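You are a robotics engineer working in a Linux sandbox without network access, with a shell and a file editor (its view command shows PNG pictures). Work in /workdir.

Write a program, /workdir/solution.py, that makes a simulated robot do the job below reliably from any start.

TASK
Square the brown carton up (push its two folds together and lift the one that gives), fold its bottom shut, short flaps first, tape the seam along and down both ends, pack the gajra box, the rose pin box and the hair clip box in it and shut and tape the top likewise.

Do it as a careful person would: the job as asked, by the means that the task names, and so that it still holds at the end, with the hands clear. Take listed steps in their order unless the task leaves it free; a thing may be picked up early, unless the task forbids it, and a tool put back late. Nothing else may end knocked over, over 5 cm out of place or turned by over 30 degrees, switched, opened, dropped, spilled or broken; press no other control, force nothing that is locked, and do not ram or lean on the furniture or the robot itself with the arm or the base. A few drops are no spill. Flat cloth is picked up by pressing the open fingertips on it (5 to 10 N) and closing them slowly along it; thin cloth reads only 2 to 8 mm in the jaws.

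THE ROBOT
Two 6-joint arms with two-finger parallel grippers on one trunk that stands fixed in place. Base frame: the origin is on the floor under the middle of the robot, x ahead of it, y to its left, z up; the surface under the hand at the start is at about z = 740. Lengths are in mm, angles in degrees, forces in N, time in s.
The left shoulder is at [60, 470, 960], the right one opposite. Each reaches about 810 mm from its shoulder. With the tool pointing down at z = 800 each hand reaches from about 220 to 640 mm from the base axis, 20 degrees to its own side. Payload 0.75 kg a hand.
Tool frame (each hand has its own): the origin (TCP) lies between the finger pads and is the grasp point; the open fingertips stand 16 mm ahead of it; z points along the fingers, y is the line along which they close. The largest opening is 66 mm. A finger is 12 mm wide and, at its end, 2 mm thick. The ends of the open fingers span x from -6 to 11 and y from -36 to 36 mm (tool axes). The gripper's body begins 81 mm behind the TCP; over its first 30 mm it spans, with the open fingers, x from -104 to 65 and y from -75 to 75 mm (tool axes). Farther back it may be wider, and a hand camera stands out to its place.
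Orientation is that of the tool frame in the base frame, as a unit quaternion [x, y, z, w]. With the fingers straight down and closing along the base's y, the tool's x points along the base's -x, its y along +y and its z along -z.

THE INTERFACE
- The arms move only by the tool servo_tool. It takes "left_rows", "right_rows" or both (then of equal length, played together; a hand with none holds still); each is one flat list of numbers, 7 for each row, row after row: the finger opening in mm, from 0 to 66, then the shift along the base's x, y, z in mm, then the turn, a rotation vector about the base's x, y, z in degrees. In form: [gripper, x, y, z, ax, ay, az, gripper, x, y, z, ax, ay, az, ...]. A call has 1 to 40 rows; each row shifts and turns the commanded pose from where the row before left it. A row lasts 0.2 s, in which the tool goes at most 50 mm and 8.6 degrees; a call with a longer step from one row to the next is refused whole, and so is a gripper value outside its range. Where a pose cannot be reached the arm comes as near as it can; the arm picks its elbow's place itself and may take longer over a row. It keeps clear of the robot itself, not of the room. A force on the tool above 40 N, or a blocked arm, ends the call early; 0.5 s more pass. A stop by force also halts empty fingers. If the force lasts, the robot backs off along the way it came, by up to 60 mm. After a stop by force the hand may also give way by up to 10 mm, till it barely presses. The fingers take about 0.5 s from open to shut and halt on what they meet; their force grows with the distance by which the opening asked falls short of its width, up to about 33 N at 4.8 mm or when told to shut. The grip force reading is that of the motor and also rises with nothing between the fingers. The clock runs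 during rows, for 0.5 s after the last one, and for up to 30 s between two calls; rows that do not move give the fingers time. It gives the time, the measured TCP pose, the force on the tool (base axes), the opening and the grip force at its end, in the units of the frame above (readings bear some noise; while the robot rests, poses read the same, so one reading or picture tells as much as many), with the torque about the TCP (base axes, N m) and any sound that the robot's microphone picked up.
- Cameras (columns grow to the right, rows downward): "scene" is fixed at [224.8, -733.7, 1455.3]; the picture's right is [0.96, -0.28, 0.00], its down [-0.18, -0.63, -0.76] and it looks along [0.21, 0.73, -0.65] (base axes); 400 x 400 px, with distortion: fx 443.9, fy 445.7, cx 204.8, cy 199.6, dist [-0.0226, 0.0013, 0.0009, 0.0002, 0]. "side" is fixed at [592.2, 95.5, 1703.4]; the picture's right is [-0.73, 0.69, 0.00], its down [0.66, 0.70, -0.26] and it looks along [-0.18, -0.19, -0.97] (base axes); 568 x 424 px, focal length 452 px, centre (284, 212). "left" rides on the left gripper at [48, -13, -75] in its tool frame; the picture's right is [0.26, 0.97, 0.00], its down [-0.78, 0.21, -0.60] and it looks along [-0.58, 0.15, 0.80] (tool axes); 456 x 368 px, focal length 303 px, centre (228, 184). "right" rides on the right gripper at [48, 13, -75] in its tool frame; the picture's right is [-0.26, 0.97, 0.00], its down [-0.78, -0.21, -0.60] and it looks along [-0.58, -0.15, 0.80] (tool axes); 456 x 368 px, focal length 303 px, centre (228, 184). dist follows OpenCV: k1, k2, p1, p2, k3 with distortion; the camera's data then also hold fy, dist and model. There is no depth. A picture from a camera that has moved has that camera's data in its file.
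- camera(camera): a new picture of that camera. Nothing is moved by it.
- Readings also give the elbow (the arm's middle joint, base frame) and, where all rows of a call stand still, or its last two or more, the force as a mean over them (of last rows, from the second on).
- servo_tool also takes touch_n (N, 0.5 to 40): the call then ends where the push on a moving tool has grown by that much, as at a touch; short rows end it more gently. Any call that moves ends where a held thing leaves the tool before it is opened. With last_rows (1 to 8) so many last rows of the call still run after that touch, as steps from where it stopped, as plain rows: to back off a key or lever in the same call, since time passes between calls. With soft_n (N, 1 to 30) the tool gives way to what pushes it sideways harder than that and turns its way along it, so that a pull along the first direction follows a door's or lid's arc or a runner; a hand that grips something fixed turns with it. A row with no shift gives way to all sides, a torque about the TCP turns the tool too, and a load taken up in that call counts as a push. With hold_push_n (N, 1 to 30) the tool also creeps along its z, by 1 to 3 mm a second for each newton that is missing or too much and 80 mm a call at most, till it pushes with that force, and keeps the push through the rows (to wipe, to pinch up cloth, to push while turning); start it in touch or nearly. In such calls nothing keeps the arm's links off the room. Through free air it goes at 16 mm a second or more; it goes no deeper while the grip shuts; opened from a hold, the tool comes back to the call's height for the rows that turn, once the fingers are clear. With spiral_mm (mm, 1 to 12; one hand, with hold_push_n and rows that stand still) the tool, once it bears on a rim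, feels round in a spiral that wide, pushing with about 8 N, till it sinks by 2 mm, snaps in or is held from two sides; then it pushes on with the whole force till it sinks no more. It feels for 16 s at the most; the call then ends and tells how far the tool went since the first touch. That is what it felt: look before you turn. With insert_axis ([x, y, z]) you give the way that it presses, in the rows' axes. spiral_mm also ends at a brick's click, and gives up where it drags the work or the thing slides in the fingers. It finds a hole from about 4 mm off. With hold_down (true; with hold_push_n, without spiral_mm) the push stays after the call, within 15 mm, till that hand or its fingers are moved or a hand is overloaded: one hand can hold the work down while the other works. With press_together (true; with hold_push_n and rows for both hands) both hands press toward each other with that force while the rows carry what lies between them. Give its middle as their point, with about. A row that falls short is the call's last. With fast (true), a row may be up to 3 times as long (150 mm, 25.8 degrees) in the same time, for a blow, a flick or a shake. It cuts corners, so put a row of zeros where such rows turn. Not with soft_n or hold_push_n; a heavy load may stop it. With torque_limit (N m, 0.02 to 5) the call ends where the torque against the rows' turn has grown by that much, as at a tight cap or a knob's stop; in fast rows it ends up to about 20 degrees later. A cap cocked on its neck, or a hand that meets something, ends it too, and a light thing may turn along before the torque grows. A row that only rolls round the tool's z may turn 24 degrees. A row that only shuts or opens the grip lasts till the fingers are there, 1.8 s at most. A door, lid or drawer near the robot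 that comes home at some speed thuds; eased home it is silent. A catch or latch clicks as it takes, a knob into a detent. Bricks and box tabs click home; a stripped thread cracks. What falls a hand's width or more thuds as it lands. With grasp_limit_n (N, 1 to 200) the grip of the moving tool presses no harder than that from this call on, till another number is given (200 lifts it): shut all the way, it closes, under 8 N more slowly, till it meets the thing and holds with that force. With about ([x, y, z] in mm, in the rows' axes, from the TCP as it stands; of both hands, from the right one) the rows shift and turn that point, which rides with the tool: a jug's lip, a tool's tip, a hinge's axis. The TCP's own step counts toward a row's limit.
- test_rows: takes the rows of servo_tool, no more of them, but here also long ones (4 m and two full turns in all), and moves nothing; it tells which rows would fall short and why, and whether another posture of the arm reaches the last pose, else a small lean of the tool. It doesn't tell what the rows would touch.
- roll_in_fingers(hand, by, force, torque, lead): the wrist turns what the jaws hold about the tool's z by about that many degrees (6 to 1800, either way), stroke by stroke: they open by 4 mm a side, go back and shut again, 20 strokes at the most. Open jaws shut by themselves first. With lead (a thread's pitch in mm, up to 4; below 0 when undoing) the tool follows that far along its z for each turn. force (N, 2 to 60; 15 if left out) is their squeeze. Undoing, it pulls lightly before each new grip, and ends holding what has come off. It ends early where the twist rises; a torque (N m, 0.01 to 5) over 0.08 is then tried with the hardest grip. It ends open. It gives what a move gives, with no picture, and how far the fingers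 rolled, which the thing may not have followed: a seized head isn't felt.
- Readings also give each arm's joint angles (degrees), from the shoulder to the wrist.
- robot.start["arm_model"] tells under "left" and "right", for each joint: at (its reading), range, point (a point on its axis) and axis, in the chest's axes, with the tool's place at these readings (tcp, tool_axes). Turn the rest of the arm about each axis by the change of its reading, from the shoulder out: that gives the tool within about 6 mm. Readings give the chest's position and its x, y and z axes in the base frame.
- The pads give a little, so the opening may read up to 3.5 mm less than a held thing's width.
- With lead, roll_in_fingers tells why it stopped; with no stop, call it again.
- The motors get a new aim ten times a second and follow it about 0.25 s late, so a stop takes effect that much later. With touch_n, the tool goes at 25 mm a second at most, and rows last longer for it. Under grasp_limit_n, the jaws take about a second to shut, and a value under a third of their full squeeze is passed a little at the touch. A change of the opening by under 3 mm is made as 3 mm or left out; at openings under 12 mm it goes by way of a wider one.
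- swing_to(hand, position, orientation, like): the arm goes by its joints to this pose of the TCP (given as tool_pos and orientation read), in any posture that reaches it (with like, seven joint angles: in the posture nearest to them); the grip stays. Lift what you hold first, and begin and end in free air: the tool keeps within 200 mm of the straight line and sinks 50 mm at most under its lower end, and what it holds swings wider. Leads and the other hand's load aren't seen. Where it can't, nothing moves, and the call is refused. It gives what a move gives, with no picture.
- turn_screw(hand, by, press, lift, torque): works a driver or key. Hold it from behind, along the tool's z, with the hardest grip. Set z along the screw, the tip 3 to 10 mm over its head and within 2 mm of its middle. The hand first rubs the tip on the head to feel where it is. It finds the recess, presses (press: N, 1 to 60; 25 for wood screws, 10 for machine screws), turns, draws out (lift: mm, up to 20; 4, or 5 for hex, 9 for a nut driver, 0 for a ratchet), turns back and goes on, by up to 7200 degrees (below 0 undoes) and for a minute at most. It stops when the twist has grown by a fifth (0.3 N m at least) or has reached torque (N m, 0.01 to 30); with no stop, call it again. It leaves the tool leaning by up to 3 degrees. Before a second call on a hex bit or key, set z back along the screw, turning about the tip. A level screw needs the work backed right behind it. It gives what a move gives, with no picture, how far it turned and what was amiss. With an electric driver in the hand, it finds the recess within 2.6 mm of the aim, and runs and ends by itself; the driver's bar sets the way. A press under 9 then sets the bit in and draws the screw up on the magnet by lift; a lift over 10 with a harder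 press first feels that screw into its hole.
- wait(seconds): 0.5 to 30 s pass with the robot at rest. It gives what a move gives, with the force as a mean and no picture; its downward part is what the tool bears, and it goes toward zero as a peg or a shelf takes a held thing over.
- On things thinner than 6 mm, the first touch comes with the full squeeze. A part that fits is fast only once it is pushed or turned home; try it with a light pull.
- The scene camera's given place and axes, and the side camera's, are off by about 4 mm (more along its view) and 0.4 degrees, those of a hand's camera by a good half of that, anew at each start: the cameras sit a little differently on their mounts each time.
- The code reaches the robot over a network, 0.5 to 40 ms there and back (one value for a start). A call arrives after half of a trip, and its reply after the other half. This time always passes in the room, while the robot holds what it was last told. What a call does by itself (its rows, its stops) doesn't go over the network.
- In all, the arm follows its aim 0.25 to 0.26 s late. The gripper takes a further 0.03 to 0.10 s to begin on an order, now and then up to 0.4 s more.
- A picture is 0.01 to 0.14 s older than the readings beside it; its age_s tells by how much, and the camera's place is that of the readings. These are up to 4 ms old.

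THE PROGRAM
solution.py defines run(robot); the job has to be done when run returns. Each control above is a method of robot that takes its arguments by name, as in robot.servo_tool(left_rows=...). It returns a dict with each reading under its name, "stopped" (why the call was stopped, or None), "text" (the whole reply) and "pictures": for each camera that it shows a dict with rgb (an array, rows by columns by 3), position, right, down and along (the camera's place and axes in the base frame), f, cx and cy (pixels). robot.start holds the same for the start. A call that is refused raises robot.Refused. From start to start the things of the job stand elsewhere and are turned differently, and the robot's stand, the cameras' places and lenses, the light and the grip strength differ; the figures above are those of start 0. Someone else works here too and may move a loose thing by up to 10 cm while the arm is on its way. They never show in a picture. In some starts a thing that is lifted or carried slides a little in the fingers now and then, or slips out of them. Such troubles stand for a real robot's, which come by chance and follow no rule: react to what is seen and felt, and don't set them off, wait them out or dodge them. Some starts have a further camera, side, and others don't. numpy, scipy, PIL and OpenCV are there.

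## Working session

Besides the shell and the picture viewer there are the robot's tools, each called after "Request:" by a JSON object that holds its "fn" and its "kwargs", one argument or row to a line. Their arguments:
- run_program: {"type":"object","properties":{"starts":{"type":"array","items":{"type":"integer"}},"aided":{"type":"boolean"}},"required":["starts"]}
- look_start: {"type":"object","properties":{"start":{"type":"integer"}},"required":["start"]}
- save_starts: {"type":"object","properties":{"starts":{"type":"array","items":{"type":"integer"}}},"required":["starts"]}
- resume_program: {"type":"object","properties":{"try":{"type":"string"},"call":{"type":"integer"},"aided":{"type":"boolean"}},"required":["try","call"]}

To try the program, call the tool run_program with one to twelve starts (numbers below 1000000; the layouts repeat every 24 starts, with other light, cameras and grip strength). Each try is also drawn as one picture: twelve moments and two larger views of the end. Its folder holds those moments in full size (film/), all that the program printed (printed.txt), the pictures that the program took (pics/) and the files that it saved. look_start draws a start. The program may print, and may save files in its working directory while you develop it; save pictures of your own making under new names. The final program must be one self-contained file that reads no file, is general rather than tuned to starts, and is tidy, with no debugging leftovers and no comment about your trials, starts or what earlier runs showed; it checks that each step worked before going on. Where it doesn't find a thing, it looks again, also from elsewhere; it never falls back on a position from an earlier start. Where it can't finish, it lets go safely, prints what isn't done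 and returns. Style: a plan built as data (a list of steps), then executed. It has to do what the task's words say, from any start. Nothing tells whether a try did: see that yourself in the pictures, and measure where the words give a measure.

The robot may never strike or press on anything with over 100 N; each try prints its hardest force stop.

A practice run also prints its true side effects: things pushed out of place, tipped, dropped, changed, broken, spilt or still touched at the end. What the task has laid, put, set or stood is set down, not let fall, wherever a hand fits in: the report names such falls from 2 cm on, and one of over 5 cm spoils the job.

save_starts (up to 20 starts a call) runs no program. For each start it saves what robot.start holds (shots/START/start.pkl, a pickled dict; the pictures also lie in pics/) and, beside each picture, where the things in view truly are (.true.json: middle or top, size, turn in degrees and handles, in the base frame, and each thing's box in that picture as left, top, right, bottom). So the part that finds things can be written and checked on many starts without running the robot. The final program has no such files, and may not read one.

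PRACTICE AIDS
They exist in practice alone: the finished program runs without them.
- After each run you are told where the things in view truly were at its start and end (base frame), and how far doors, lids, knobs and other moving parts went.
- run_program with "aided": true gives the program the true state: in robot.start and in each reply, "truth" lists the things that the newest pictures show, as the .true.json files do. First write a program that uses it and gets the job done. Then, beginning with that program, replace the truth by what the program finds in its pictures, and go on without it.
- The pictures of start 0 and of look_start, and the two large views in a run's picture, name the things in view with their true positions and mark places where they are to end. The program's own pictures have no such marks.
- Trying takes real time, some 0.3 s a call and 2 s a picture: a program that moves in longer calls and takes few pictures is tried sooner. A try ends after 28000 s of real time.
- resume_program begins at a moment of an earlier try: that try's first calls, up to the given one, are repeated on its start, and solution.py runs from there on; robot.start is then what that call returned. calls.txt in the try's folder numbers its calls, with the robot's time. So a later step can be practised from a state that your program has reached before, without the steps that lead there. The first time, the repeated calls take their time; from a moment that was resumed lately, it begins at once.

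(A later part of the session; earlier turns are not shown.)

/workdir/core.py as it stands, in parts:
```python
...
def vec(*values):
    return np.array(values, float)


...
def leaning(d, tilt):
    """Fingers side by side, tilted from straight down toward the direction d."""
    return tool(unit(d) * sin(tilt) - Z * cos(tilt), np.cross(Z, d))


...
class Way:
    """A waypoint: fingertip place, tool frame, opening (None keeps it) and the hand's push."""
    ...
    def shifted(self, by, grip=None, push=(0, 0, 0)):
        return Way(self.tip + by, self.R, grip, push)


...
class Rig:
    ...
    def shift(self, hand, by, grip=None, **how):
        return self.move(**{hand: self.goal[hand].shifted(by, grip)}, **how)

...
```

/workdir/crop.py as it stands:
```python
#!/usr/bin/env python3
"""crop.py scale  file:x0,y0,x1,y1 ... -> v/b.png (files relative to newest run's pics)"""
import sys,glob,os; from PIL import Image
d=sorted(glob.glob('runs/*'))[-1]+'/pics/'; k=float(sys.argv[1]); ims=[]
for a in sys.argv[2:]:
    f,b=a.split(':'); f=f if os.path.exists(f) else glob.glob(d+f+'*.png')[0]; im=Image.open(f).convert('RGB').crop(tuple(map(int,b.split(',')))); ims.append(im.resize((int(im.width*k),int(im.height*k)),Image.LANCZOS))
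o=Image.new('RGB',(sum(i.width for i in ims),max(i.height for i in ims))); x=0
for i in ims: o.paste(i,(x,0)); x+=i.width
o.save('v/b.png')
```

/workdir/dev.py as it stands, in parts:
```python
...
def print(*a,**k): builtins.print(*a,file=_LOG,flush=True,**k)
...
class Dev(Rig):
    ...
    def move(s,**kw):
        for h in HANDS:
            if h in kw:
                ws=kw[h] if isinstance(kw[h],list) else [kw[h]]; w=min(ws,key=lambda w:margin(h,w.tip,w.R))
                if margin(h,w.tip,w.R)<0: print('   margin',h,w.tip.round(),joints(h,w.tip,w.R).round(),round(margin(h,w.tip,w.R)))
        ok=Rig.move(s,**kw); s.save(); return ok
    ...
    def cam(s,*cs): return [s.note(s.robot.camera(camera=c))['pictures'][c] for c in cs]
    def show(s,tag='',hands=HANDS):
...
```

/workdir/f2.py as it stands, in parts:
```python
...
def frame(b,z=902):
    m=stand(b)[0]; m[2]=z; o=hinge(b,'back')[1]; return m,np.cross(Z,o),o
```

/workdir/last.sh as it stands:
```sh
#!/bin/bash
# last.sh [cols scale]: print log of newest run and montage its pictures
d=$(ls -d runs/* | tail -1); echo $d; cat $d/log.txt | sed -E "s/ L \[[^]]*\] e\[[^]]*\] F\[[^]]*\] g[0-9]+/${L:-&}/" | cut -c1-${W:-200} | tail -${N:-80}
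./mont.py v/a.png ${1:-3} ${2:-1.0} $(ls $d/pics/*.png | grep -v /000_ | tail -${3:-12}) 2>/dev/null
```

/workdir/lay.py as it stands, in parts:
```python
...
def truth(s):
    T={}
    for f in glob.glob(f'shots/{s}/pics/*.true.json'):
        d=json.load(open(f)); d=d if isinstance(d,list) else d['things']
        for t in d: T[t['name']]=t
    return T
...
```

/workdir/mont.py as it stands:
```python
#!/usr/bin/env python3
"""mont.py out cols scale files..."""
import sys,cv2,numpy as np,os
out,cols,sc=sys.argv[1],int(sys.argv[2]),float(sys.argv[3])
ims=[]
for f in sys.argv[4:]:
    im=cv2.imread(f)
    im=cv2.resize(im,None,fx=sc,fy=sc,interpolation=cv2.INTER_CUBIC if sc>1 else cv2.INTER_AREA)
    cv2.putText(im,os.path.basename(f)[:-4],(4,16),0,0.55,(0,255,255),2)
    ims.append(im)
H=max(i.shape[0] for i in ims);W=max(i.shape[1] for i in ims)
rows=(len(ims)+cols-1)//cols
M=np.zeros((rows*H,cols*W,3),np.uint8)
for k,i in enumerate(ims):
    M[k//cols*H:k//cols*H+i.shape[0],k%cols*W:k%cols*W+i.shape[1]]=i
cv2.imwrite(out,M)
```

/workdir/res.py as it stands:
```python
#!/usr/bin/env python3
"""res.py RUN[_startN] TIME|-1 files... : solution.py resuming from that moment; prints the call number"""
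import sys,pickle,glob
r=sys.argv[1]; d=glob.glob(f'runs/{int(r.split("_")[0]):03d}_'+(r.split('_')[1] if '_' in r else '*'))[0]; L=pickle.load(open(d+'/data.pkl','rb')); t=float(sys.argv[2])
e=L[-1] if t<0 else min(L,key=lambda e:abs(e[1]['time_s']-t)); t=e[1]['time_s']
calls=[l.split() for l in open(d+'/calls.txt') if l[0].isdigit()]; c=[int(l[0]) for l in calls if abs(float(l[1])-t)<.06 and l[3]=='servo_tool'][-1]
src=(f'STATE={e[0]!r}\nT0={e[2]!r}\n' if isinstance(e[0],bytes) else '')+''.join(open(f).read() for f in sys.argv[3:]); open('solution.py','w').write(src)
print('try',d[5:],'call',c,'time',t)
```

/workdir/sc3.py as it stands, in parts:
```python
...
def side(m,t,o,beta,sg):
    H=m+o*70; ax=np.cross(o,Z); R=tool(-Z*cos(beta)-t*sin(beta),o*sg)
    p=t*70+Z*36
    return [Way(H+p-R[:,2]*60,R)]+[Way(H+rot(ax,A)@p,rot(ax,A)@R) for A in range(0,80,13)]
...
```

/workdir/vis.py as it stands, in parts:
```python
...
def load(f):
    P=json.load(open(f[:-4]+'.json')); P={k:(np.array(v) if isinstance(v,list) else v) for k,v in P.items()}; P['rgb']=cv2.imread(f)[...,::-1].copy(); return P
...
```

```bash
cd /workdir && cat > e26.py <<'E'
def snd(b): print('   ',[ (k,v) for k,v in b.reading.items() if not k.startswith(('left','right','chest','truth','pict','text','time','stopped'))])
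def run(robot):
    b=Dev(robot)
    if robot.start['stopped']: return
    m,t,o=frame(b); top=m+Z*3.5
    b.shift('right',vec(20,-200,0),step=15); snd(b)
    g=b.goal['left']; b.move(left=[g.shifted(Z*50+o*30),g.shifted(Z*90+o*120)],step=15,rest=1); b.cam('side','scene','left'); b.show('off')
    R=leaning(-o,20); b.move(left=Way(top+Z*130+o*30,R,66),rest=1); b.cam('left','right')
E
python3 res.py 52 -1 core.py dev.py f2.py g2.py e26.py
```

```text
try 052_start12 call 173 time 439.2
```

Request:
{"fn": "resume_program", "kwargs": {
  "try": "052_start12",
  "call": 173,
  "aided": true
}}

```text
start 12: the program ran to its end; ended at 447 s after 8 calls; force stops 0; side effects: tape gun is still touched; picture: runs/053_start12/film.png
truly, at the start (base frame, mm): brown carton middle [443.0, -66.0, 742.0], turned -90.0 degrees; gajra box middle [363.0, 180.0, 758.0], turned 73.0 degrees; brown carton inside top [403.0, -66.0, 813.0], turned -90.0 degrees; rose pin box middle [469.0, 170.0, 755.0], turned 72.0 degrees; hair clip box middle [594.0, 182.0, 757.0], turned -57.0 degrees; brown carton back bottom flap middle [362.0, -206.0, 751.0], turned to 0.0 degrees (shut 90.0, open 0.0); brown carton front bottom flap middle [362.0, -66.0, 742.0], turned to 0.0 degrees (shut 90.0, open 0.0); brown carton left bottom flap middle [366.0, -36.0, 748.0], turned to 0.0 degrees (shut 90.0, open 0.0); brown carton back wall middle [443.0, -206.0, 751.0], turned to 178.0 degrees (shut 90.0, open 0.0); brown carton left wall middle [443.0, -36.0, 748.0], turned to 2.0 degrees (shut 90.0, open 0.0); brown carton back top flap middle [524.0, -206.0, 751.0], turned to 0.0 degrees (shut 90.0, open 0.0); brown carton front top flap middle [524.0, -66.0, 742.0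], turned to 0.0 degrees (shut 90.0, open 0.0); brown carton left top flap middle [520.0, -36.0, 748.0], turned to 0.0 degrees (shut 90.0, open 0.0); red tape gun middle [462.0, -437.0, 769.0], turned 2.0 degrees
truly, at the end (base frame, mm): brown carton middle [332.0, -102.0, 856.0], turned -10.0 degrees; gajra box middle [363.0, 180.0, 758.0], turned 73.0 degrees; brown carton inside top [344.0, -31.0, 896.0], turned -10.0 degrees; rose pin box middle [469.0, 170.0, 755.0], turned 72.0 degrees; hair clip box middle [594.0, 182.0, 757.0], turned -57.0 degrees; red tape gun middle [363.0, -241.0, 1154.0], turned -126.0 degrees; brown carton back bottom flap middle [356.0, 3.0, 902.0], turned to 90.0 degrees (shut 90.0, open 0.0); brown carton front bottom flap middle [338.0, -67.0, 903.0], turned to 89.3 degrees (shut 90.0, open 0.0); brown carton left bottom flap middle [282.0, -21.0, 898.0], turned to 89.7 degrees (shut 90.0, open 0.0); brown carton right bottom flap middle [413.0, -42.0, 898.0], turned to 89.7 degrees (shut 90.0, open 0.0); brown carton back wall middle [362.0, 39.0, 856.0], turned to 92.4 degrees (shut 90.0, open 0.0); brown carton left wall middle [247.0, -14.0, 856.0], turned to 87.6 degrees (shut 90.0, open 0.0); brown carton right wall middle [447.0, -49.0, 856.0], turned to 87.6 degrees (shut 90.0, open 0.0); brown carton back top flap middle [362.0, 38.0, 775.0], turned to 0.6 degrees (shut 90.0, open 0.0); brown carton left top flap middle [246.0, -14.0, 779.0], turned to -1.2 degrees (shut 90.0, open 0.0)
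truly, parts that move: brown carton back bottom flap turns from 90 (shut) to 0 (open) degrees: 0 at the start, 0 to 90.3 on the way, 90 at the end; brown carton front bottom flap turns from 90 (shut) to 0 (open) degrees: 0 at the start, 0 to 89.3 on the way, 89.3 at the end; brown carton left bottom flap turns from 90 (shut) to 0 (open) degrees: 0 at the start, 0 to 90 on the way, 89.7 at the end; brown carton back wall turns from 90 (shut) to 0 (open) degrees: 178 at the start, 92.4 to 178 on the way, 92.4 at the end; brown carton left wall turns from 90 (shut) to 0 (open) degrees: 2 at the start, 2 to 87.6 on the way, 87.6 at the end; brown carton back top flap turns from 90 (shut) to 0 (open) degrees: 0 at the start, -3 to 0.6 on the way, 0.6 at the end; brown carton front top flap turns from 90 (shut) to 0 (open) degrees: 0 at the start, 0 to 0 on the way, 0 at the end; brown carton left top flap turns from 90 (shut) to 0 (open) degrees: 0 at the start, -1.2 to 0 on the way, -1.2 at the end
```

```bash
cd /workdir && ./last.sh 3 1.2
```

```text
runs/053_start12
    []
[446] off: L[367 138 992] e[0 1 -3] F[3 -1 0] g50 R[349 -221 1224] e[ 1 0 -10] F[1 1 -4] g22 BB=90 FB=89 LB=90 LW=88 RB=90 root[332, -102, 856] -10/90
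```

View /workdir/v/a.png

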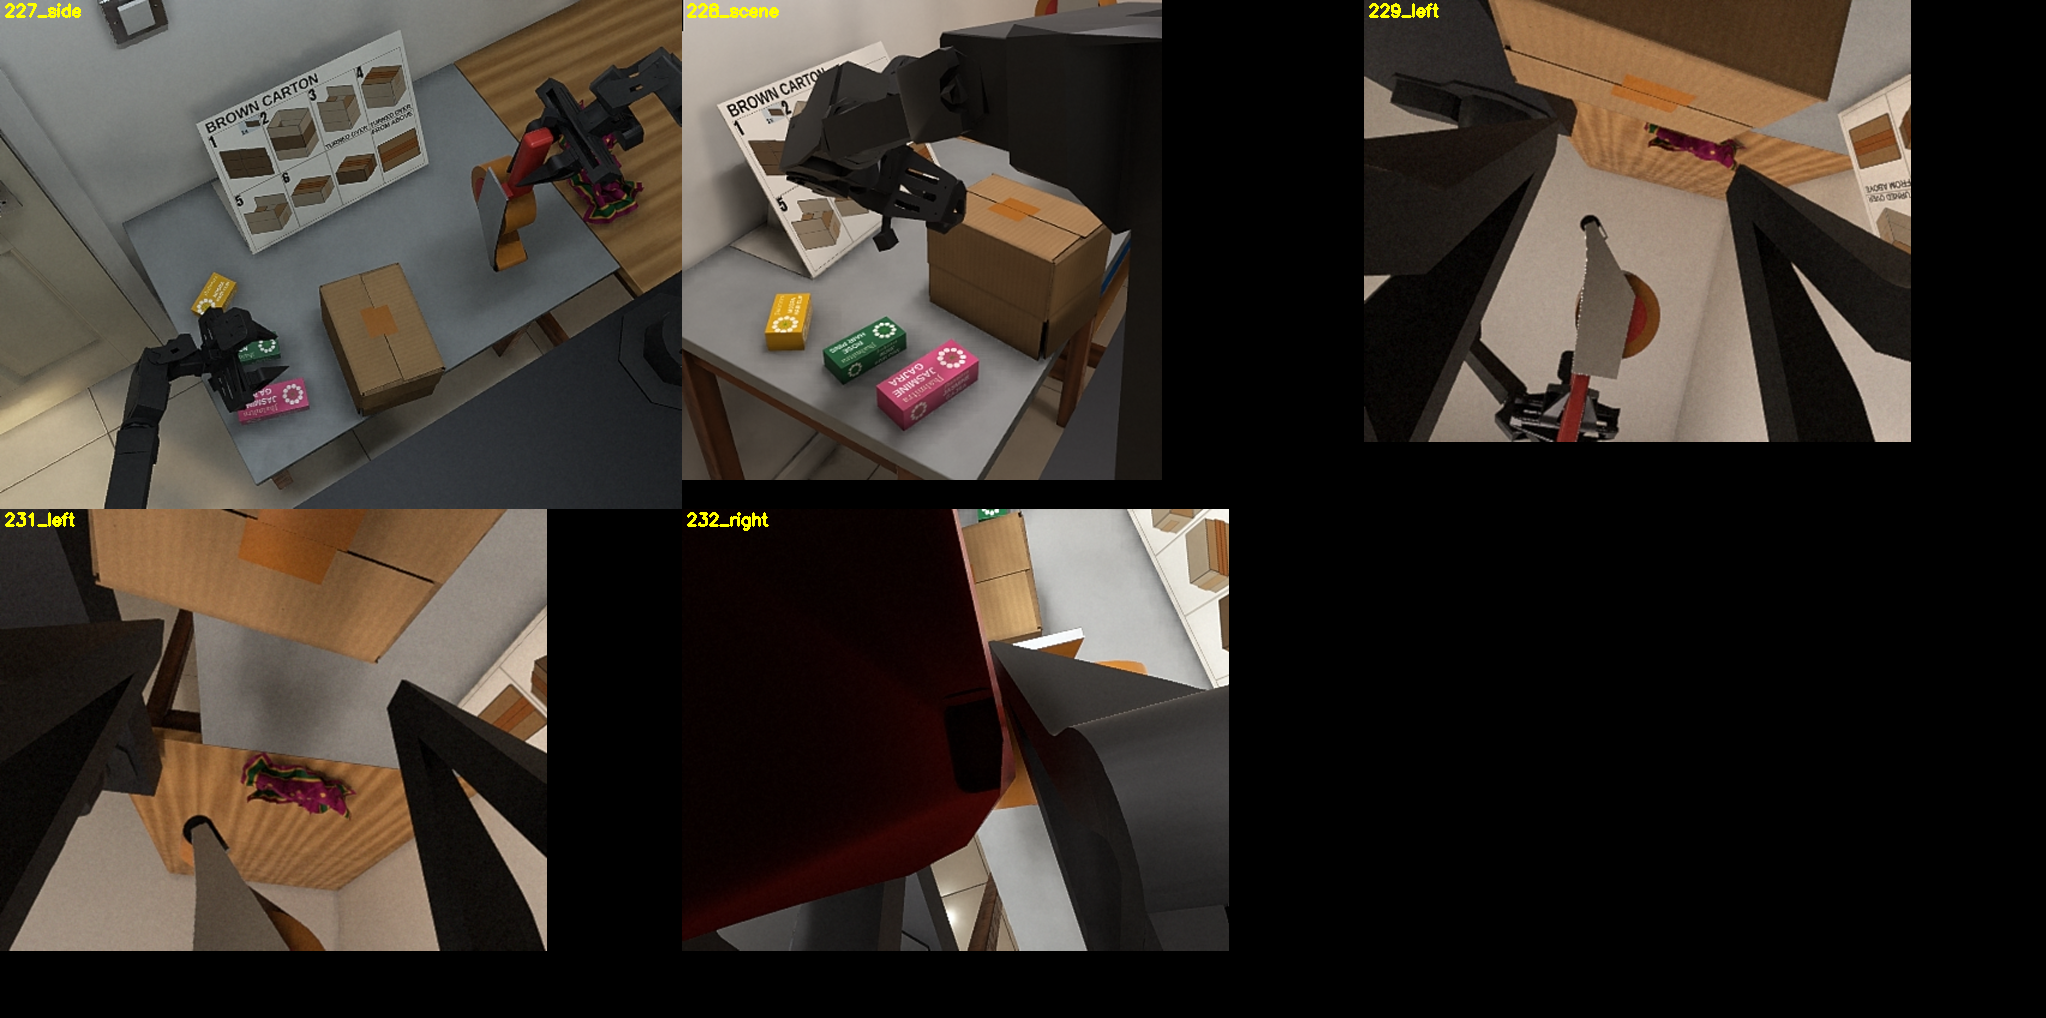

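```bash
cd /workdir && ls runs/049*/pics runs/050*/pics runs/051*/pics | grep png | tr '\n' ' '; cat runs/049*/log.txt | cut -c1-200; ./crop.py 3 runs/052_start12/pics/206_side.png:240,180,400,360 runs/053_start12/pics/227_side.png:240,180,400,360 runs/052_start12/pics/210_scene.png:180,110,380,260 runs/052_start12/pics/222_scene.png:180,110,380,260
```

```text
193_side.png 195_side.png 203_side.png 205_side.png 206_scene.png 207_left.png 209_side.png 210_scene.png 000_left.png 000_right.png 000_scene.png 000_side.png 000_left.png 000_right.png 000_scene.png 000_side.png    held [-213.7   38.   -12.3] [ -0.3 -42.7   0. ]
   margin right [ 553.  -61. 1062.] [ 27.  46.  29.  41.  80. 133.] -1
   held [-213.6   34.   -12.5] [ -0.5 -42.4   0. ]
[384] ready s,y,z [-149.   -5.  -50.] phi -8 gz [0. 0.] slip [0. 0. 0.] F [-6. -3. -6.] FL [-0.  4. 25.] flaps 90 87 m [347. -36.] 170 
[387] wall s,y,z [-116.    7.  -61.] phi -7 gz [-2. -1.] slip [-1.  1.  1.] F [ 9.  3. -3.] FL [-1.  4. 26.] flaps 90 87 m [347. -36.] 170 
[390] up s,y,z [-115.    7.  -24.] phi -7 gz [-2. -1.] slip [-1.  1.  1.] F [-4. -4. -6.] FL [-2.  4. 25.] flaps 90 87 m [347. -37.] 170 
   margin right [ 514.  -54. 1128.] [ 30.  37.  31.  38.  81. 137.] 0
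[392] edge s,y,z [-111.    9.    5.] phi -4 gz [-2. -1.] slip [-1.  1.  2.] F [ 4.  2. -4.] FL [-1.  3. 25.] flaps 90 87 m [347. -37.] 170 
   margin right [ 511.  -53. 1138.] [ 31.  39.  26.  37.  84. 139.] -2
[396] over s,y,z [-105.    5.   14.] phi 1 gz [-1. -1.] slip [-0.  1.  2.] F [ 6.  4. -1.] FL [ 1.  3. 24.] flaps 90 87 m [347. -37.] 170 
[400] top s,y,z [-101.    6.   10.] phi 18 gz [-2. -1.] slip [-2.  3.  2.] F [ 4.  2. -0.] FL [ 0.  3. 24.] flaps 90 88 m [347. -37.] 170 
[404] top s,y,z [-66.   6.  10.] phi 27 gz [-3. -0.] slip [-2.  3.  2.] F [3. 3. 1.] FL [ 1.  3. 24.] flaps 90 90 m [347. -37.] 170 
[407] top s,y,z [-32.   7.  10.] phi 28 gz [-4. -0.] slip [-3.  3.  3.] F [3. 3. 0.] FL [ 0.  3. 23.] flaps 90 90 m [347. -37.] 170 
[412] lift s,y,z [-26.   8.  51.] phi 11 gz [-1. -2.] slip [-1.  3.  2.] F [-3. -3. -6.] FL [-0.  3. 26.] flaps 90 90 m [347. -37.] 170 
```

View /workdir/v/b.png

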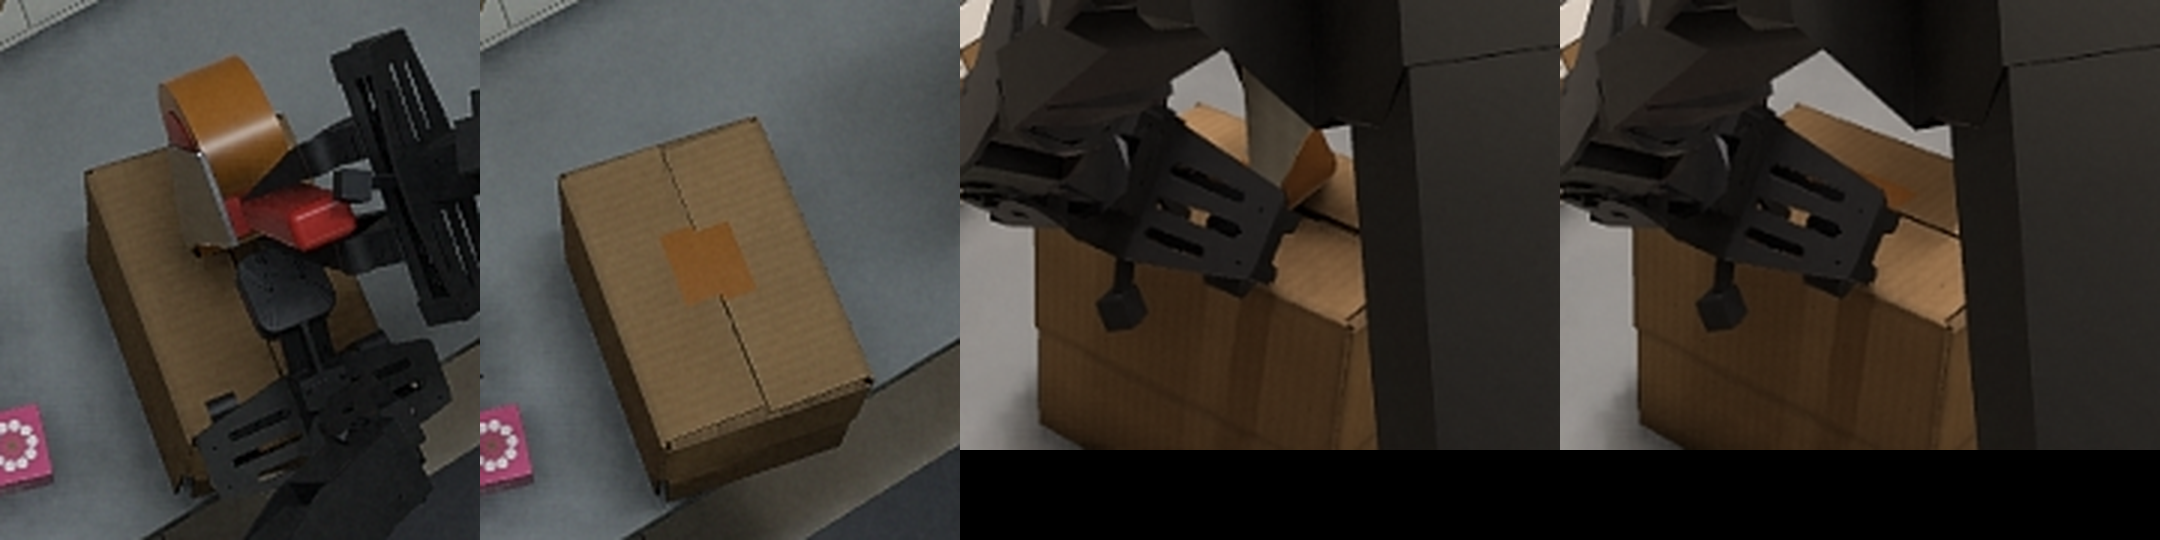

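```bash
cd /workdir && ./crop.py 3 runs/049_start12/pics/205_side.png:240,160,400,360 runs/049_start12/pics/209_side.png:240,160,400,360 runs/052_start12/pics/206_side.png:240,160,400,360 runs/049_start12/pics/207_left.png:100,60,360,260; ls runs/05[01]*/; cat runs/05[01]*/log.txt | cut -c1-200
```

```text
runs/050_start12/:
calls.txt
data.pkl
film
film.png
log.txt
pics
printed.txt
solution.py

runs/051_start12/:
calls.txt
data.pkl
film
film.png
log.txt
pics
printed.txt
solution.py
variant -42 743 0
   grip: tip gx,gy,z [-43. -19. 742.] rel [-0. -0. -1.] w 20.6 roller z 769 F [ 1. -0.  0.]
   lifted: tip gx,gy,z [-42. -17. 741.] rel [-2. -6. -1.] w 20.3 roller z 913 F [ 1. -0. -6.]
   SHORT right row 11 (row 11: joint 4 at its end (1 is at the shoulder); short by 26.0 mm and 5.0 degrees)
variant -36 744 25
   margin right [ 399. -457.  803.] [  2.   6. 142.  -1.   7.   1.] -7
   margin right [ 427. -456.  744.] [   2.   21.  137. -179.    3.  179.] -14
   margin right [ 427. -456.  744.] [   2.   21.  137. -179.    3.  179.] -14
   grip: tip gx,gy,z [-44. -26. 747.] rel [  1. -25.   2.] w 22.0 roller z 769 F [-12.   4.  22.]
   lifted: tip gx,gy,z [-42. -21. 748.] rel [ -0. -37.   1.] w 21.5 roller z 885 F [ 0. -0. -6.]
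   SHORT right row 9 (row 9: joint 6 at its end (1 is at the shoulder); short by 25.0 mm and 5.0 degrees)
```

View /workdir/v/b.png

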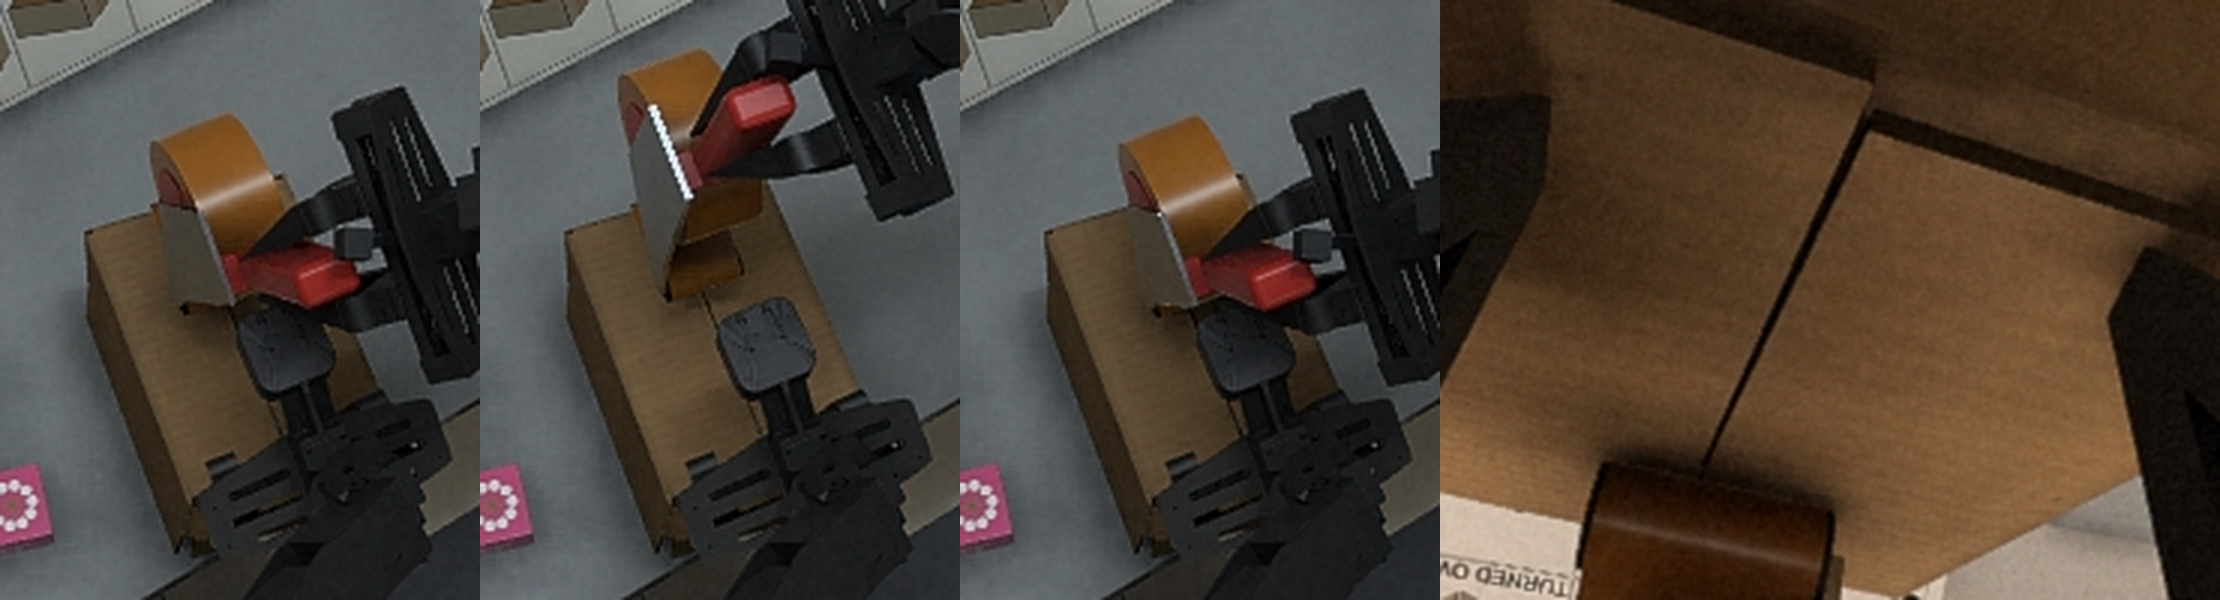

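```bash
cd /workdir && cat sc5.py; cat dry.py; grep -h -o "row [0-9]*: [^;]*" runs/*/log.txt runs/*/printed.txt 2>/dev/null | sed -E 's/row [0-9]+: //' | sort | uniq -c | sort -rn | head; python3 -c "
import pickle
s=pickle.load(open('shots/0/start.pkl','rb')); print([k for k in s]); print(s['arm_model']['right'])
print(s['text'][:1500])"
```

```text
exec(open('core.py').read()); exec(open('g2.py').read())
full=[(-140,-45,-30),(-116,5,-10),(-80,12,15),(-30,12,25),(20,12,30),(80,12,35),(110,8,55),(116,-50,75),(116,-50,40)]
fin=[(-95,40,25),(-80,12,25),(-30,12,25),(20,12,30),(80,12,35),(110,8,55),(116,-50,75),(116,-50,40)]
top=[(-95,40,25),(-80,12,25),(-30,12,25),(20,12,25),(80,12,25),(150,12,25),(150,20,-20)]
def sc(path,t,c,off,rel):
    out=99
    for zt in(905,841):
        q0=None
        for s,z,phi in path:
            G=gunG(t,phi); p=c+t*s+Z*(z+zt)+G@off; q=joints('right',p,G@rel); out=min(out,margin('right',p,G@rel))
            if q0 is not None and abs(q-q0).max()>120: return -99
            q0=q
    return out
for name,path in(('full',full),('fin',fin),('top',top)):
 for pitch,off in((43,vec(-195,34,-24)),(30,vec(-193,33,-24)),(6,vec(-183,33,-27))):
  for flip in(0,1):
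    rel=rmat([0,-pitch,0])@DOWN@(HALF_TURN if flip else np.eye(3)); res=[]
    for a in range(70,240,10):
        res.append(max((sc(path,az(a),vec(x,y,0),off,rel),a,x,y) for x in(340,380,420) for y in(-120,-80,-40,0,40)))
    print(name,pitch,flip,' '.join(f"{a}:{m:.0f}({x},{y})" for m,a,x,y in res if m>3))
#!/usr/bin/env python3
"""dry.py RUN TIME: run solution.py on an ideal arm with frozen truth; report poses out of reach"""
import sys,pickle,glob,os,builtins,numpy as np
r=sys.argv[1]; d=glob.glob(f'runs/{int(r.split("_")[0]):03d}_'+(r.split('_')[1] if '_' in r else '*'))[0]; L=pickle.load(open(d+'/data.pkl','rb')); t=float(sys.argv[2]) if len(sys.argv)>2 else -1
k=len(L)-1 if t<0 else min(range(len(L)),key=lambda i:abs(L[i][1]['time_s']-t)); T={}
for e in L[:k+1]:
    for t in e[1].get('truth',[]): T[t['name']]=t
src=open('solution.py').read(); os.chdir('/tmp'); G={}; exec(src,G); G['print']=lambda *a,**k:builtins.print(*a) if 'margin' in str(a[0]) else None
Rot,rmat=G['Rotation'],G['rmat']
class Fake:
    def __init__(s): s.start=dict(L[k][1],truth=list(T.values()),pictures={},text=''); s.st=dict(s.start); s.n=0
    def camera(s,camera): s.n+=1; return dict(truth=list(T.values()),pictures={camera:None})
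    def wait(s,seconds): s.n+=1; return s.st
    def servo_tool(s,**kw):
        s.n+=1; st=dict(s.st)
        for h in('left','right'):
            p=np.array(st[h+'_tool_pos']); R=Rot.from_quat(st[h+'_orientation']).as_matrix(); bad=None; q0=G['joints'](h,p+R[:,2]*16,R)
            for row in np.reshape(kw.get(h+'_rows',[]),(-1,7)):
                assert np.linalg.norm(row[1:4])<=50 and np.linalg.norm(row[4:])<=8.6 and 0<=row[0]<=66,row
                p=p+row[1:4]; R=rmat(row[4:])@R; q=G['joints'](h,p+R[:,2]*16,R)
                if G['margin'](h,p+R[:,2]*16,R)<-3 or abs(q-q0).max()>35: bad=(p.round(),q.round())
                q0=q
            if bad: builtins.print('call',s.n,h,*bad)
            st[h+'_tool_pos']=list(p); st[h+'_orientation']=list(Rot.from_matrix(R).as_quat())
        st['stopped']=None; s.st=st; return st
f=Fake(); G['run'](f); builtins.print('dry ok',f.n,'calls')
     10 joint 4 at its end (1 is at the shoulder)
      9 joint 2 at its end (1 is at the shoulder)
      6 joint 6 at its end (1 is at the shoulder)
      5 joint 2, 5 at its end (1 is at the shoulder)
      2 the arm would meet the robot's body
      2 joint 5 at its end (1 is at the shoulder)
['stopped', 'text', 'time_s', 'left_tool_pos', 'left_orientation', 'left_ft_force', 'left_moment', 'left_grip_width', 'left_finger_force', 'left_joint angles', 'left_elbow', 'right_tool_pos', 'right_orientation', 'right_ft_force', 'right_moment', 'right_grip_width', 'right_finger_force', 'right_joint angles', 'right_elbow', 'chest position', 'chest axes', 'pictures', 'arm_model']
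{'at': [50.68, 9.93, 0.0, 80.8, 0.03, 90.59, 50.41], 'range': [[-175.0, 175.0], [-104.0, 70.0], [0.0, 0.0], [2.0, 178.0], [-175.0, 175.0], [-105.0, 126.0], [-175.0, 175.0]], 'point': [[60.0, -470.0, -48.0], [60.0, -470.0, 0.0], [60.0, -470.0, 0.0], [129.9, -384.6, 285.2], [256.7, -229.9, 282.7], [320.0, -152.5, 281.4], [318.4, -154.4, 176.7]], 'axis': [[0.0, 0.0, 1.0], [-0.7737, 0.6336, 0.0], [0.0, 0.0, 0.0], [-0.7737, 0.6336, 0.0], [0.6336, 0.7736, -0.0127], [-0.7736, 0.6336, 0.0005], [-0.015, -0.0175, -0.9997]], 'slides': [False, False, False, False, False, False, False], 'tcp': [317.1, -156.0, 81.7], 'tool_axes': [[-0.9999, -0.0038, 0.0142], [-0.0041, 0.9998, -0.0174], [-0.0142, -0.0175, -0.9997]]}
time_s: 0.0
left_tool_pos: [343.0, 84.0, 971.9]
left_orientation: [0.003, 1.0, 0.01, -0.007]
left_ft_force: [0.2, 0.0, -1.1]
left_moment: [-0.01, 0.0, 0.0]
left_grip_width: 65.9
left_finger_force: 0.1
left_joint angles: [53.8, 26.1, 0.0, 70.0, 0.0, 85.4, 53.5]
left_elbow: [170.2, 319.9, 1202.9]
right_tool_pos: [317.1, -155.9, 1041.6]
right_orientation: [-0.002, 1.0, -0.009, -0.007]
right_ft_force: [-0.1, -0.2, -0.1]
right_moment: [0.01, -0.02, -0.01]
right_grip_width: 65.9
right_finger_force: 0.1
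right_joint angles: [50.7, 9.9, 0.0, 80.8, 0.0, 90.6, 50.4]
right_elbow: [130.0, -385.0, 1245.0]
chest position: [0.0, -0.1, 960.1]
chest axes: [[1.0, 0.0, 0.0], [0.0, 1.0, 0.0], [0.0, 0.0, 1.0]]
```

View /workdir/runs/053_start12/film.png

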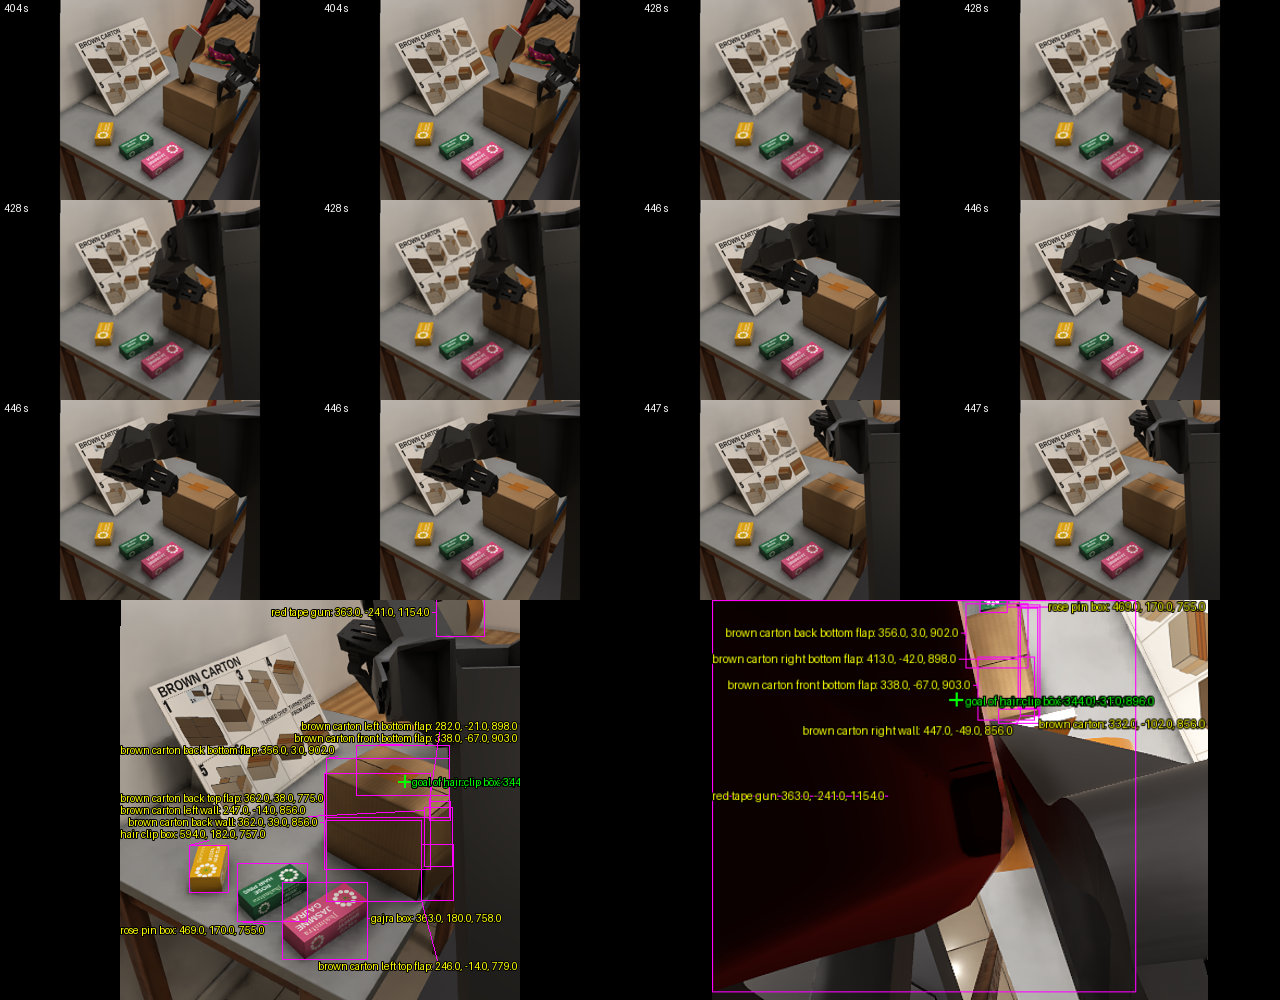

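```bash
cd /workdir && cat vis.py | head -60; cat runs/053_start12/pics/227_side.json | head -c 600; echo; cat lay.py | head -30; python3 - <<'E'
import json,glob
for i in range(24):
    T={}
    for f in glob.glob(f'shots/{i}/pics/*.true.json'):
        for t in json.load(open(f)): T[t['name']]=t
    g=T.get('red tape gun'); l=T.get('carton leaflet'); c=T['brown carton']
    print(i,'gun',g and (g['centre'][:2],g['yaw']),'leaf',l and (l['centre'][:2],l['yaw'],l['size'][:2]),'cart',c['centre'][:2],c['yaw'], len(glob.glob(f'shots/{i}/pics/*side.png')))
E
```

```text
import json,cv2,numpy as np
def load(f):
    P=json.load(open(f[:-4]+'.json')); P={k:(np.array(v) if isinstance(v,list) else v) for k,v in P.items()}; P['rgb']=cv2.imread(f)[...,::-1].copy(); return P
def proj(P,X):
    d=X-P['position']; z=d@P['along']; x=(d@P['right'])/z; y=(d@P['down'])/z
    if 'dist' in P:
        k1,k2,p1,p2,k3=P['dist']; r=x*x+y*y; k=1+k1*r+k2*r*r+k3*r**3
        x,y=x*k+2*p1*x*y+p2*(r+2*x*x),y*k+p1*(r+2*y*y)+2*p2*x*y
    return P['cx']+P['f']*x,P['cy']+P.get('fy',P['f'])*y
def rect(P,o,a,b,ra,rb,S=2,grid=20,gamma=.8):
    A,B=np.meshgrid(np.arange(*ra,1/S),np.arange(*rb,1/S))
    u,v=proj(P,o+A[...,None]*a+B[...,None]*b)
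    im=cv2.remap(P['rgb'],u.astype('f')-.5,v.astype('f')-.5,cv2.INTER_CUBIC); im=(255*(im/255.)**gamma).astype('uint8')
    if grid:
        ov=im.copy()
        for t in range(-600,600,grid):
            x=int((t-ra[0])*S); y=int((t-rb[0])*S)
            cv2.line(ov,(x,0),(x,9999),(0,255,255),1); cv2.line(ov,(0,y),(9999,y),(0,255,255),1)
        im=cv2.addWeighted(im,.75,ov,.25,0)
        for t in range(-600,600,grid):
            x=int((t-ra[0])*S); y=int((t-rb[0])*S)
            cv2.putText(im,str(t),(x+1,im.shape[0]-4),0,.35,(0,0,255),1); cv2.putText(im,str(t),(1,y-2),0,.35,(0,0,255),1)
    return im
{"position": [57.8, 218.0, 2015.8], "right": [-0.5068, -0.8621, 0.0], "down": [-0.7851, 0.4615, -0.413], "along": [0.356, -0.2093, -0.9107], "f": 582.5, "cx": 284.0, "cy": 212.0, "age_s": 0.032}
import json,glob,numpy as np,cv2
def truth(s):
    T={}
    for f in glob.glob(f'shots/{s}/pics/*.true.json'):
        d=json.load(open(f)); d=d if isinstance(d,list) else d['things']
        for t in d: T[t['name']]=t
    return T
if __name__=='__main__':
  S=.42; ims=[]
  for s in range(24):
    T=truth(s); im=np.full((int(640*S),int(960*S),3),255,np.uint8)
    def px(p): return (int((300-p[1])*S),int((860-p[0])*S))
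    def box(c,sz,yaw,col,th=1):
        a=np.radians(yaw); e=np.array([np.cos(a),np.sin(a)]); f=np.array([-e[1],e[0]]); c=np.array(c[:2])
        cv2.polylines(im,[np.array([px(c+e*sz[0]/2*i+f*sz[1]/2*j) for i,j in((1,1),(1,-1),(-1,-1),(-1,1))])],True,col,th)
    box([535,-190],[590,900],0,(150,150,150))
    for n,col in (('gajra box',(200,0,255)),('rose pin box',(0,150,0)),('hair clip box',(0,200,255)),('red tape gun',(0,0,255)),('carton leaflet',(0,0,0))):
        if n in T: box(T[n]['centre'],T[n]['size'],T[n]['yaw'],col,2)
    t=T['brown carton left wall']; v=-np.array(t['axis']); u=np.cross([0,0,1],v); c=np.array(t['pivot'])-u*30
    box(c,[340,231],np.degrees(np.arctan2(u[1],u[0])),(30,80,140),2); cv2.circle(im,px(c+u*170),4,(255,0,0),-1)
    cv2.putText(im,str(s),(5,18),0,.6,(0,0,0),2); ims.append(im)
  cv2.imwrite('v/lay.png',np.vstack([np.hstack(ims[i*4:i*4+4]) for i in range(6)]))Traceback (most recent call last):
  File "<stdin>", line 5, in <module>
TypeError: string indices must be integers, not 'str'
```

```bash
cd /workdir && python3 - <<'E'
from lay import *
from vis import *
for i in range(24):
    T=truth(i)
    g=T.get('red tape gun'); l=T.get('carton leaflet'); c=T['brown carton']
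    cams={f.split('_')[-1][:-4]:json.load(open(f[:-4]+'.json')) for f in glob.glob(f'shots/{i}/pics/*.png')}
    print(i,'gun',g and (g['centre'][:2],g['yaw']),'leaf',l and (round(l['centre'][0]-96),l['centre'][1],l['yaw']),'scene',np.round(cams['scene']['position']),'side',np.round(cams['side']['position']) if 'side' in cams else None)
P=load('runs/053_start12/pics/227_side.png')
def bp(u,v,z):
    d=P['along']+P['right']*(u-P['cx'])/P['f']+P['down']*(v-P['cy'])/P['f']; return (P['position']+d*(z-P['position'][2])/d[2]).round()
for z in(800,833,860): print(z,bp(345/1.2,509/1.2,z),bp(660/1.2,290/1.2,z),bp(640/1.2,300/1.2,z),bp(618/1.2,345/1.2,z))
print(bp(258/1.2,484/1.2,740),bp(620/1.2,270/1.2,740),bp(122/1.2,220/1.2,740))
E
```

```text
Traceback (most recent call last):
  File "<stdin>", line 5, in <module>
KeyError: 'brown carton'
```

```bash
cd /workdir && python3 - <<'E'
from lay import *
from vis import *
for i in range(24):
    T=truth(i)
    g=T.get('red tape gun'); l=T.get('carton leaflet')
    cams={f.split('_')[-1][:-4]:json.load(open(f[:-4]+'.json')) for f in glob.glob(f'shots/{i}/pics/*.png')}
    print(i,'gun',g and (g['centre'][:2],g['yaw']),'leaf',l and (round(l['centre'][0]-96),l['centre'][1],l['yaw']),'scene',np.round(cams['scene']['position']),'side',np.round(cams['side']['position']) if 'side' in cams else None)
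P=load('runs/053_start12/pics/227_side.png')
def bp(u,v,z):
    d=P['along']+P['right']*(u-P['cx'])/P['f']+P['down']*(v-P['cy'])/P['f']; return (P['position']+d*(z-P['position'][2])/d[2]).round()
for z in(800,833,860): print(z,bp(345/1.2,509/1.2,z),bp(660/1.2,290/1.2,z),bp(640/1.2,300/1.2,z),bp(618/1.2,345/1.2,z))
print(bp(258/1.2,484/1.2,740),bp(620/1.2,270/1.2,740),bp(122/1.2,220/1.2,740))
E
```

```text
0 gun ([416.0, -457.0], 11.0) leaf None scene [ 225. -734. 1455.] side [ 592.   96. 1703.]
1 gun ([471.0, -481.0], 2.0) leaf (645, -231.0, -89.0) scene [-140.  418. 1338.] side [ -97.  -20. 2016.]
2 gun ([427.0, -432.0], 4.0) leaf (628, -231.0, -96.0) scene [ 155.  862. 1633.] side [ 730.   56. 2055.]
3 gun None leaf (596, -186.0, -90.0) scene [ 124. -718. 1390.] side [ 170. -109. 1721.]
4 gun ([432.0, -499.0], 3.0) leaf (559, -183.0, -89.0) scene [  52. -757. 1850.] side [ 595.  -88. 1716.]
5 gun ([462.0, -587.0], 2.0) leaf (646, -286.0, -90.0) scene [ 235.  472. 1362.] side [ 176. -363. 1685.]
6 gun ([441.0, -393.0], -1.0) leaf None scene [ 259. -733. 1396.] side [ 218.   66. 1735.]
7 gun ([446.0, -442.0], -2.0) leaf (613, -131.0, -84.0) scene [-307.  544. 2180.] side [ 161.  -37. 1704.]
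8 gun None leaf None scene [ 106. -675. 1403.] side [ 551. -341. 1658.]
9 gun None leaf None scene [ 192. -768. 1343.] side [ 174.  133. 1677.]
10 gun None leaf None scene [ 288. -562. 1522.] side [  16.  161. 1999.]
11 gun None leaf None scene [ 314. -674. 1466.] side [  79.  209. 1987.]
12 gun ([462.0, -437.0], 2.0) leaf None scene [  86.  630. 1305.] side [  58.  218. 2016.]
13 gun None leaf None scene [ 174. -596. 1438.] side [ 160.  175. 1668.]
14 gun None leaf (534, -96.0, -85.0) scene [ -90. -936. 1590.] side [ -10.  153. 2013.]
15 gun ([440.0, -410.0], 3.0) leaf None scene [  64.  365. 1511.] side [ 709.   84. 1672.]
16 gun None leaf None scene [ -77.  396. 1519.] side [ 545.  126. 1718.]
17 gun None leaf None scene [ 115. -622. 1495.] side [ 717.  -18. 1704.]
18 gun None leaf None scene [ 257. -706. 1330.] side [ 170.   38. 1662.]
19 gun None leaf None scene [ 125. -667. 1412.] side [-163.  328. 2345.]
20 gun None leaf None scene [ 224. -557. 1526.] side [  91.  253. 1990.]
21 gun None leaf None scene [  53. -898. 1583.] side [ 145.  184. 1664.]
22 gun None leaf None scene [ 236. -680. 1455.] side [ 220.   54. 1681.]
23 gun None leaf None scene [ 316. -721. 1344.] side [ 263.  198. 1682.]
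800 [135. 165. 800.] [ 168. -538.  800.] [ 172. -493.  800.] [ 125. -402.  800.]
833 [132. 166. 833.] [ 165. -518.  833.] [ 169. -474.  833.] [ 123. -385.  833.]
860 [131. 167. 860.] [ 163. -501.  860.] [ 166. -458.  860.] [ 122. -371.  860.]
[251. 272. 740.] [ 246. -536.  740.] [851. 272. 740.]
```

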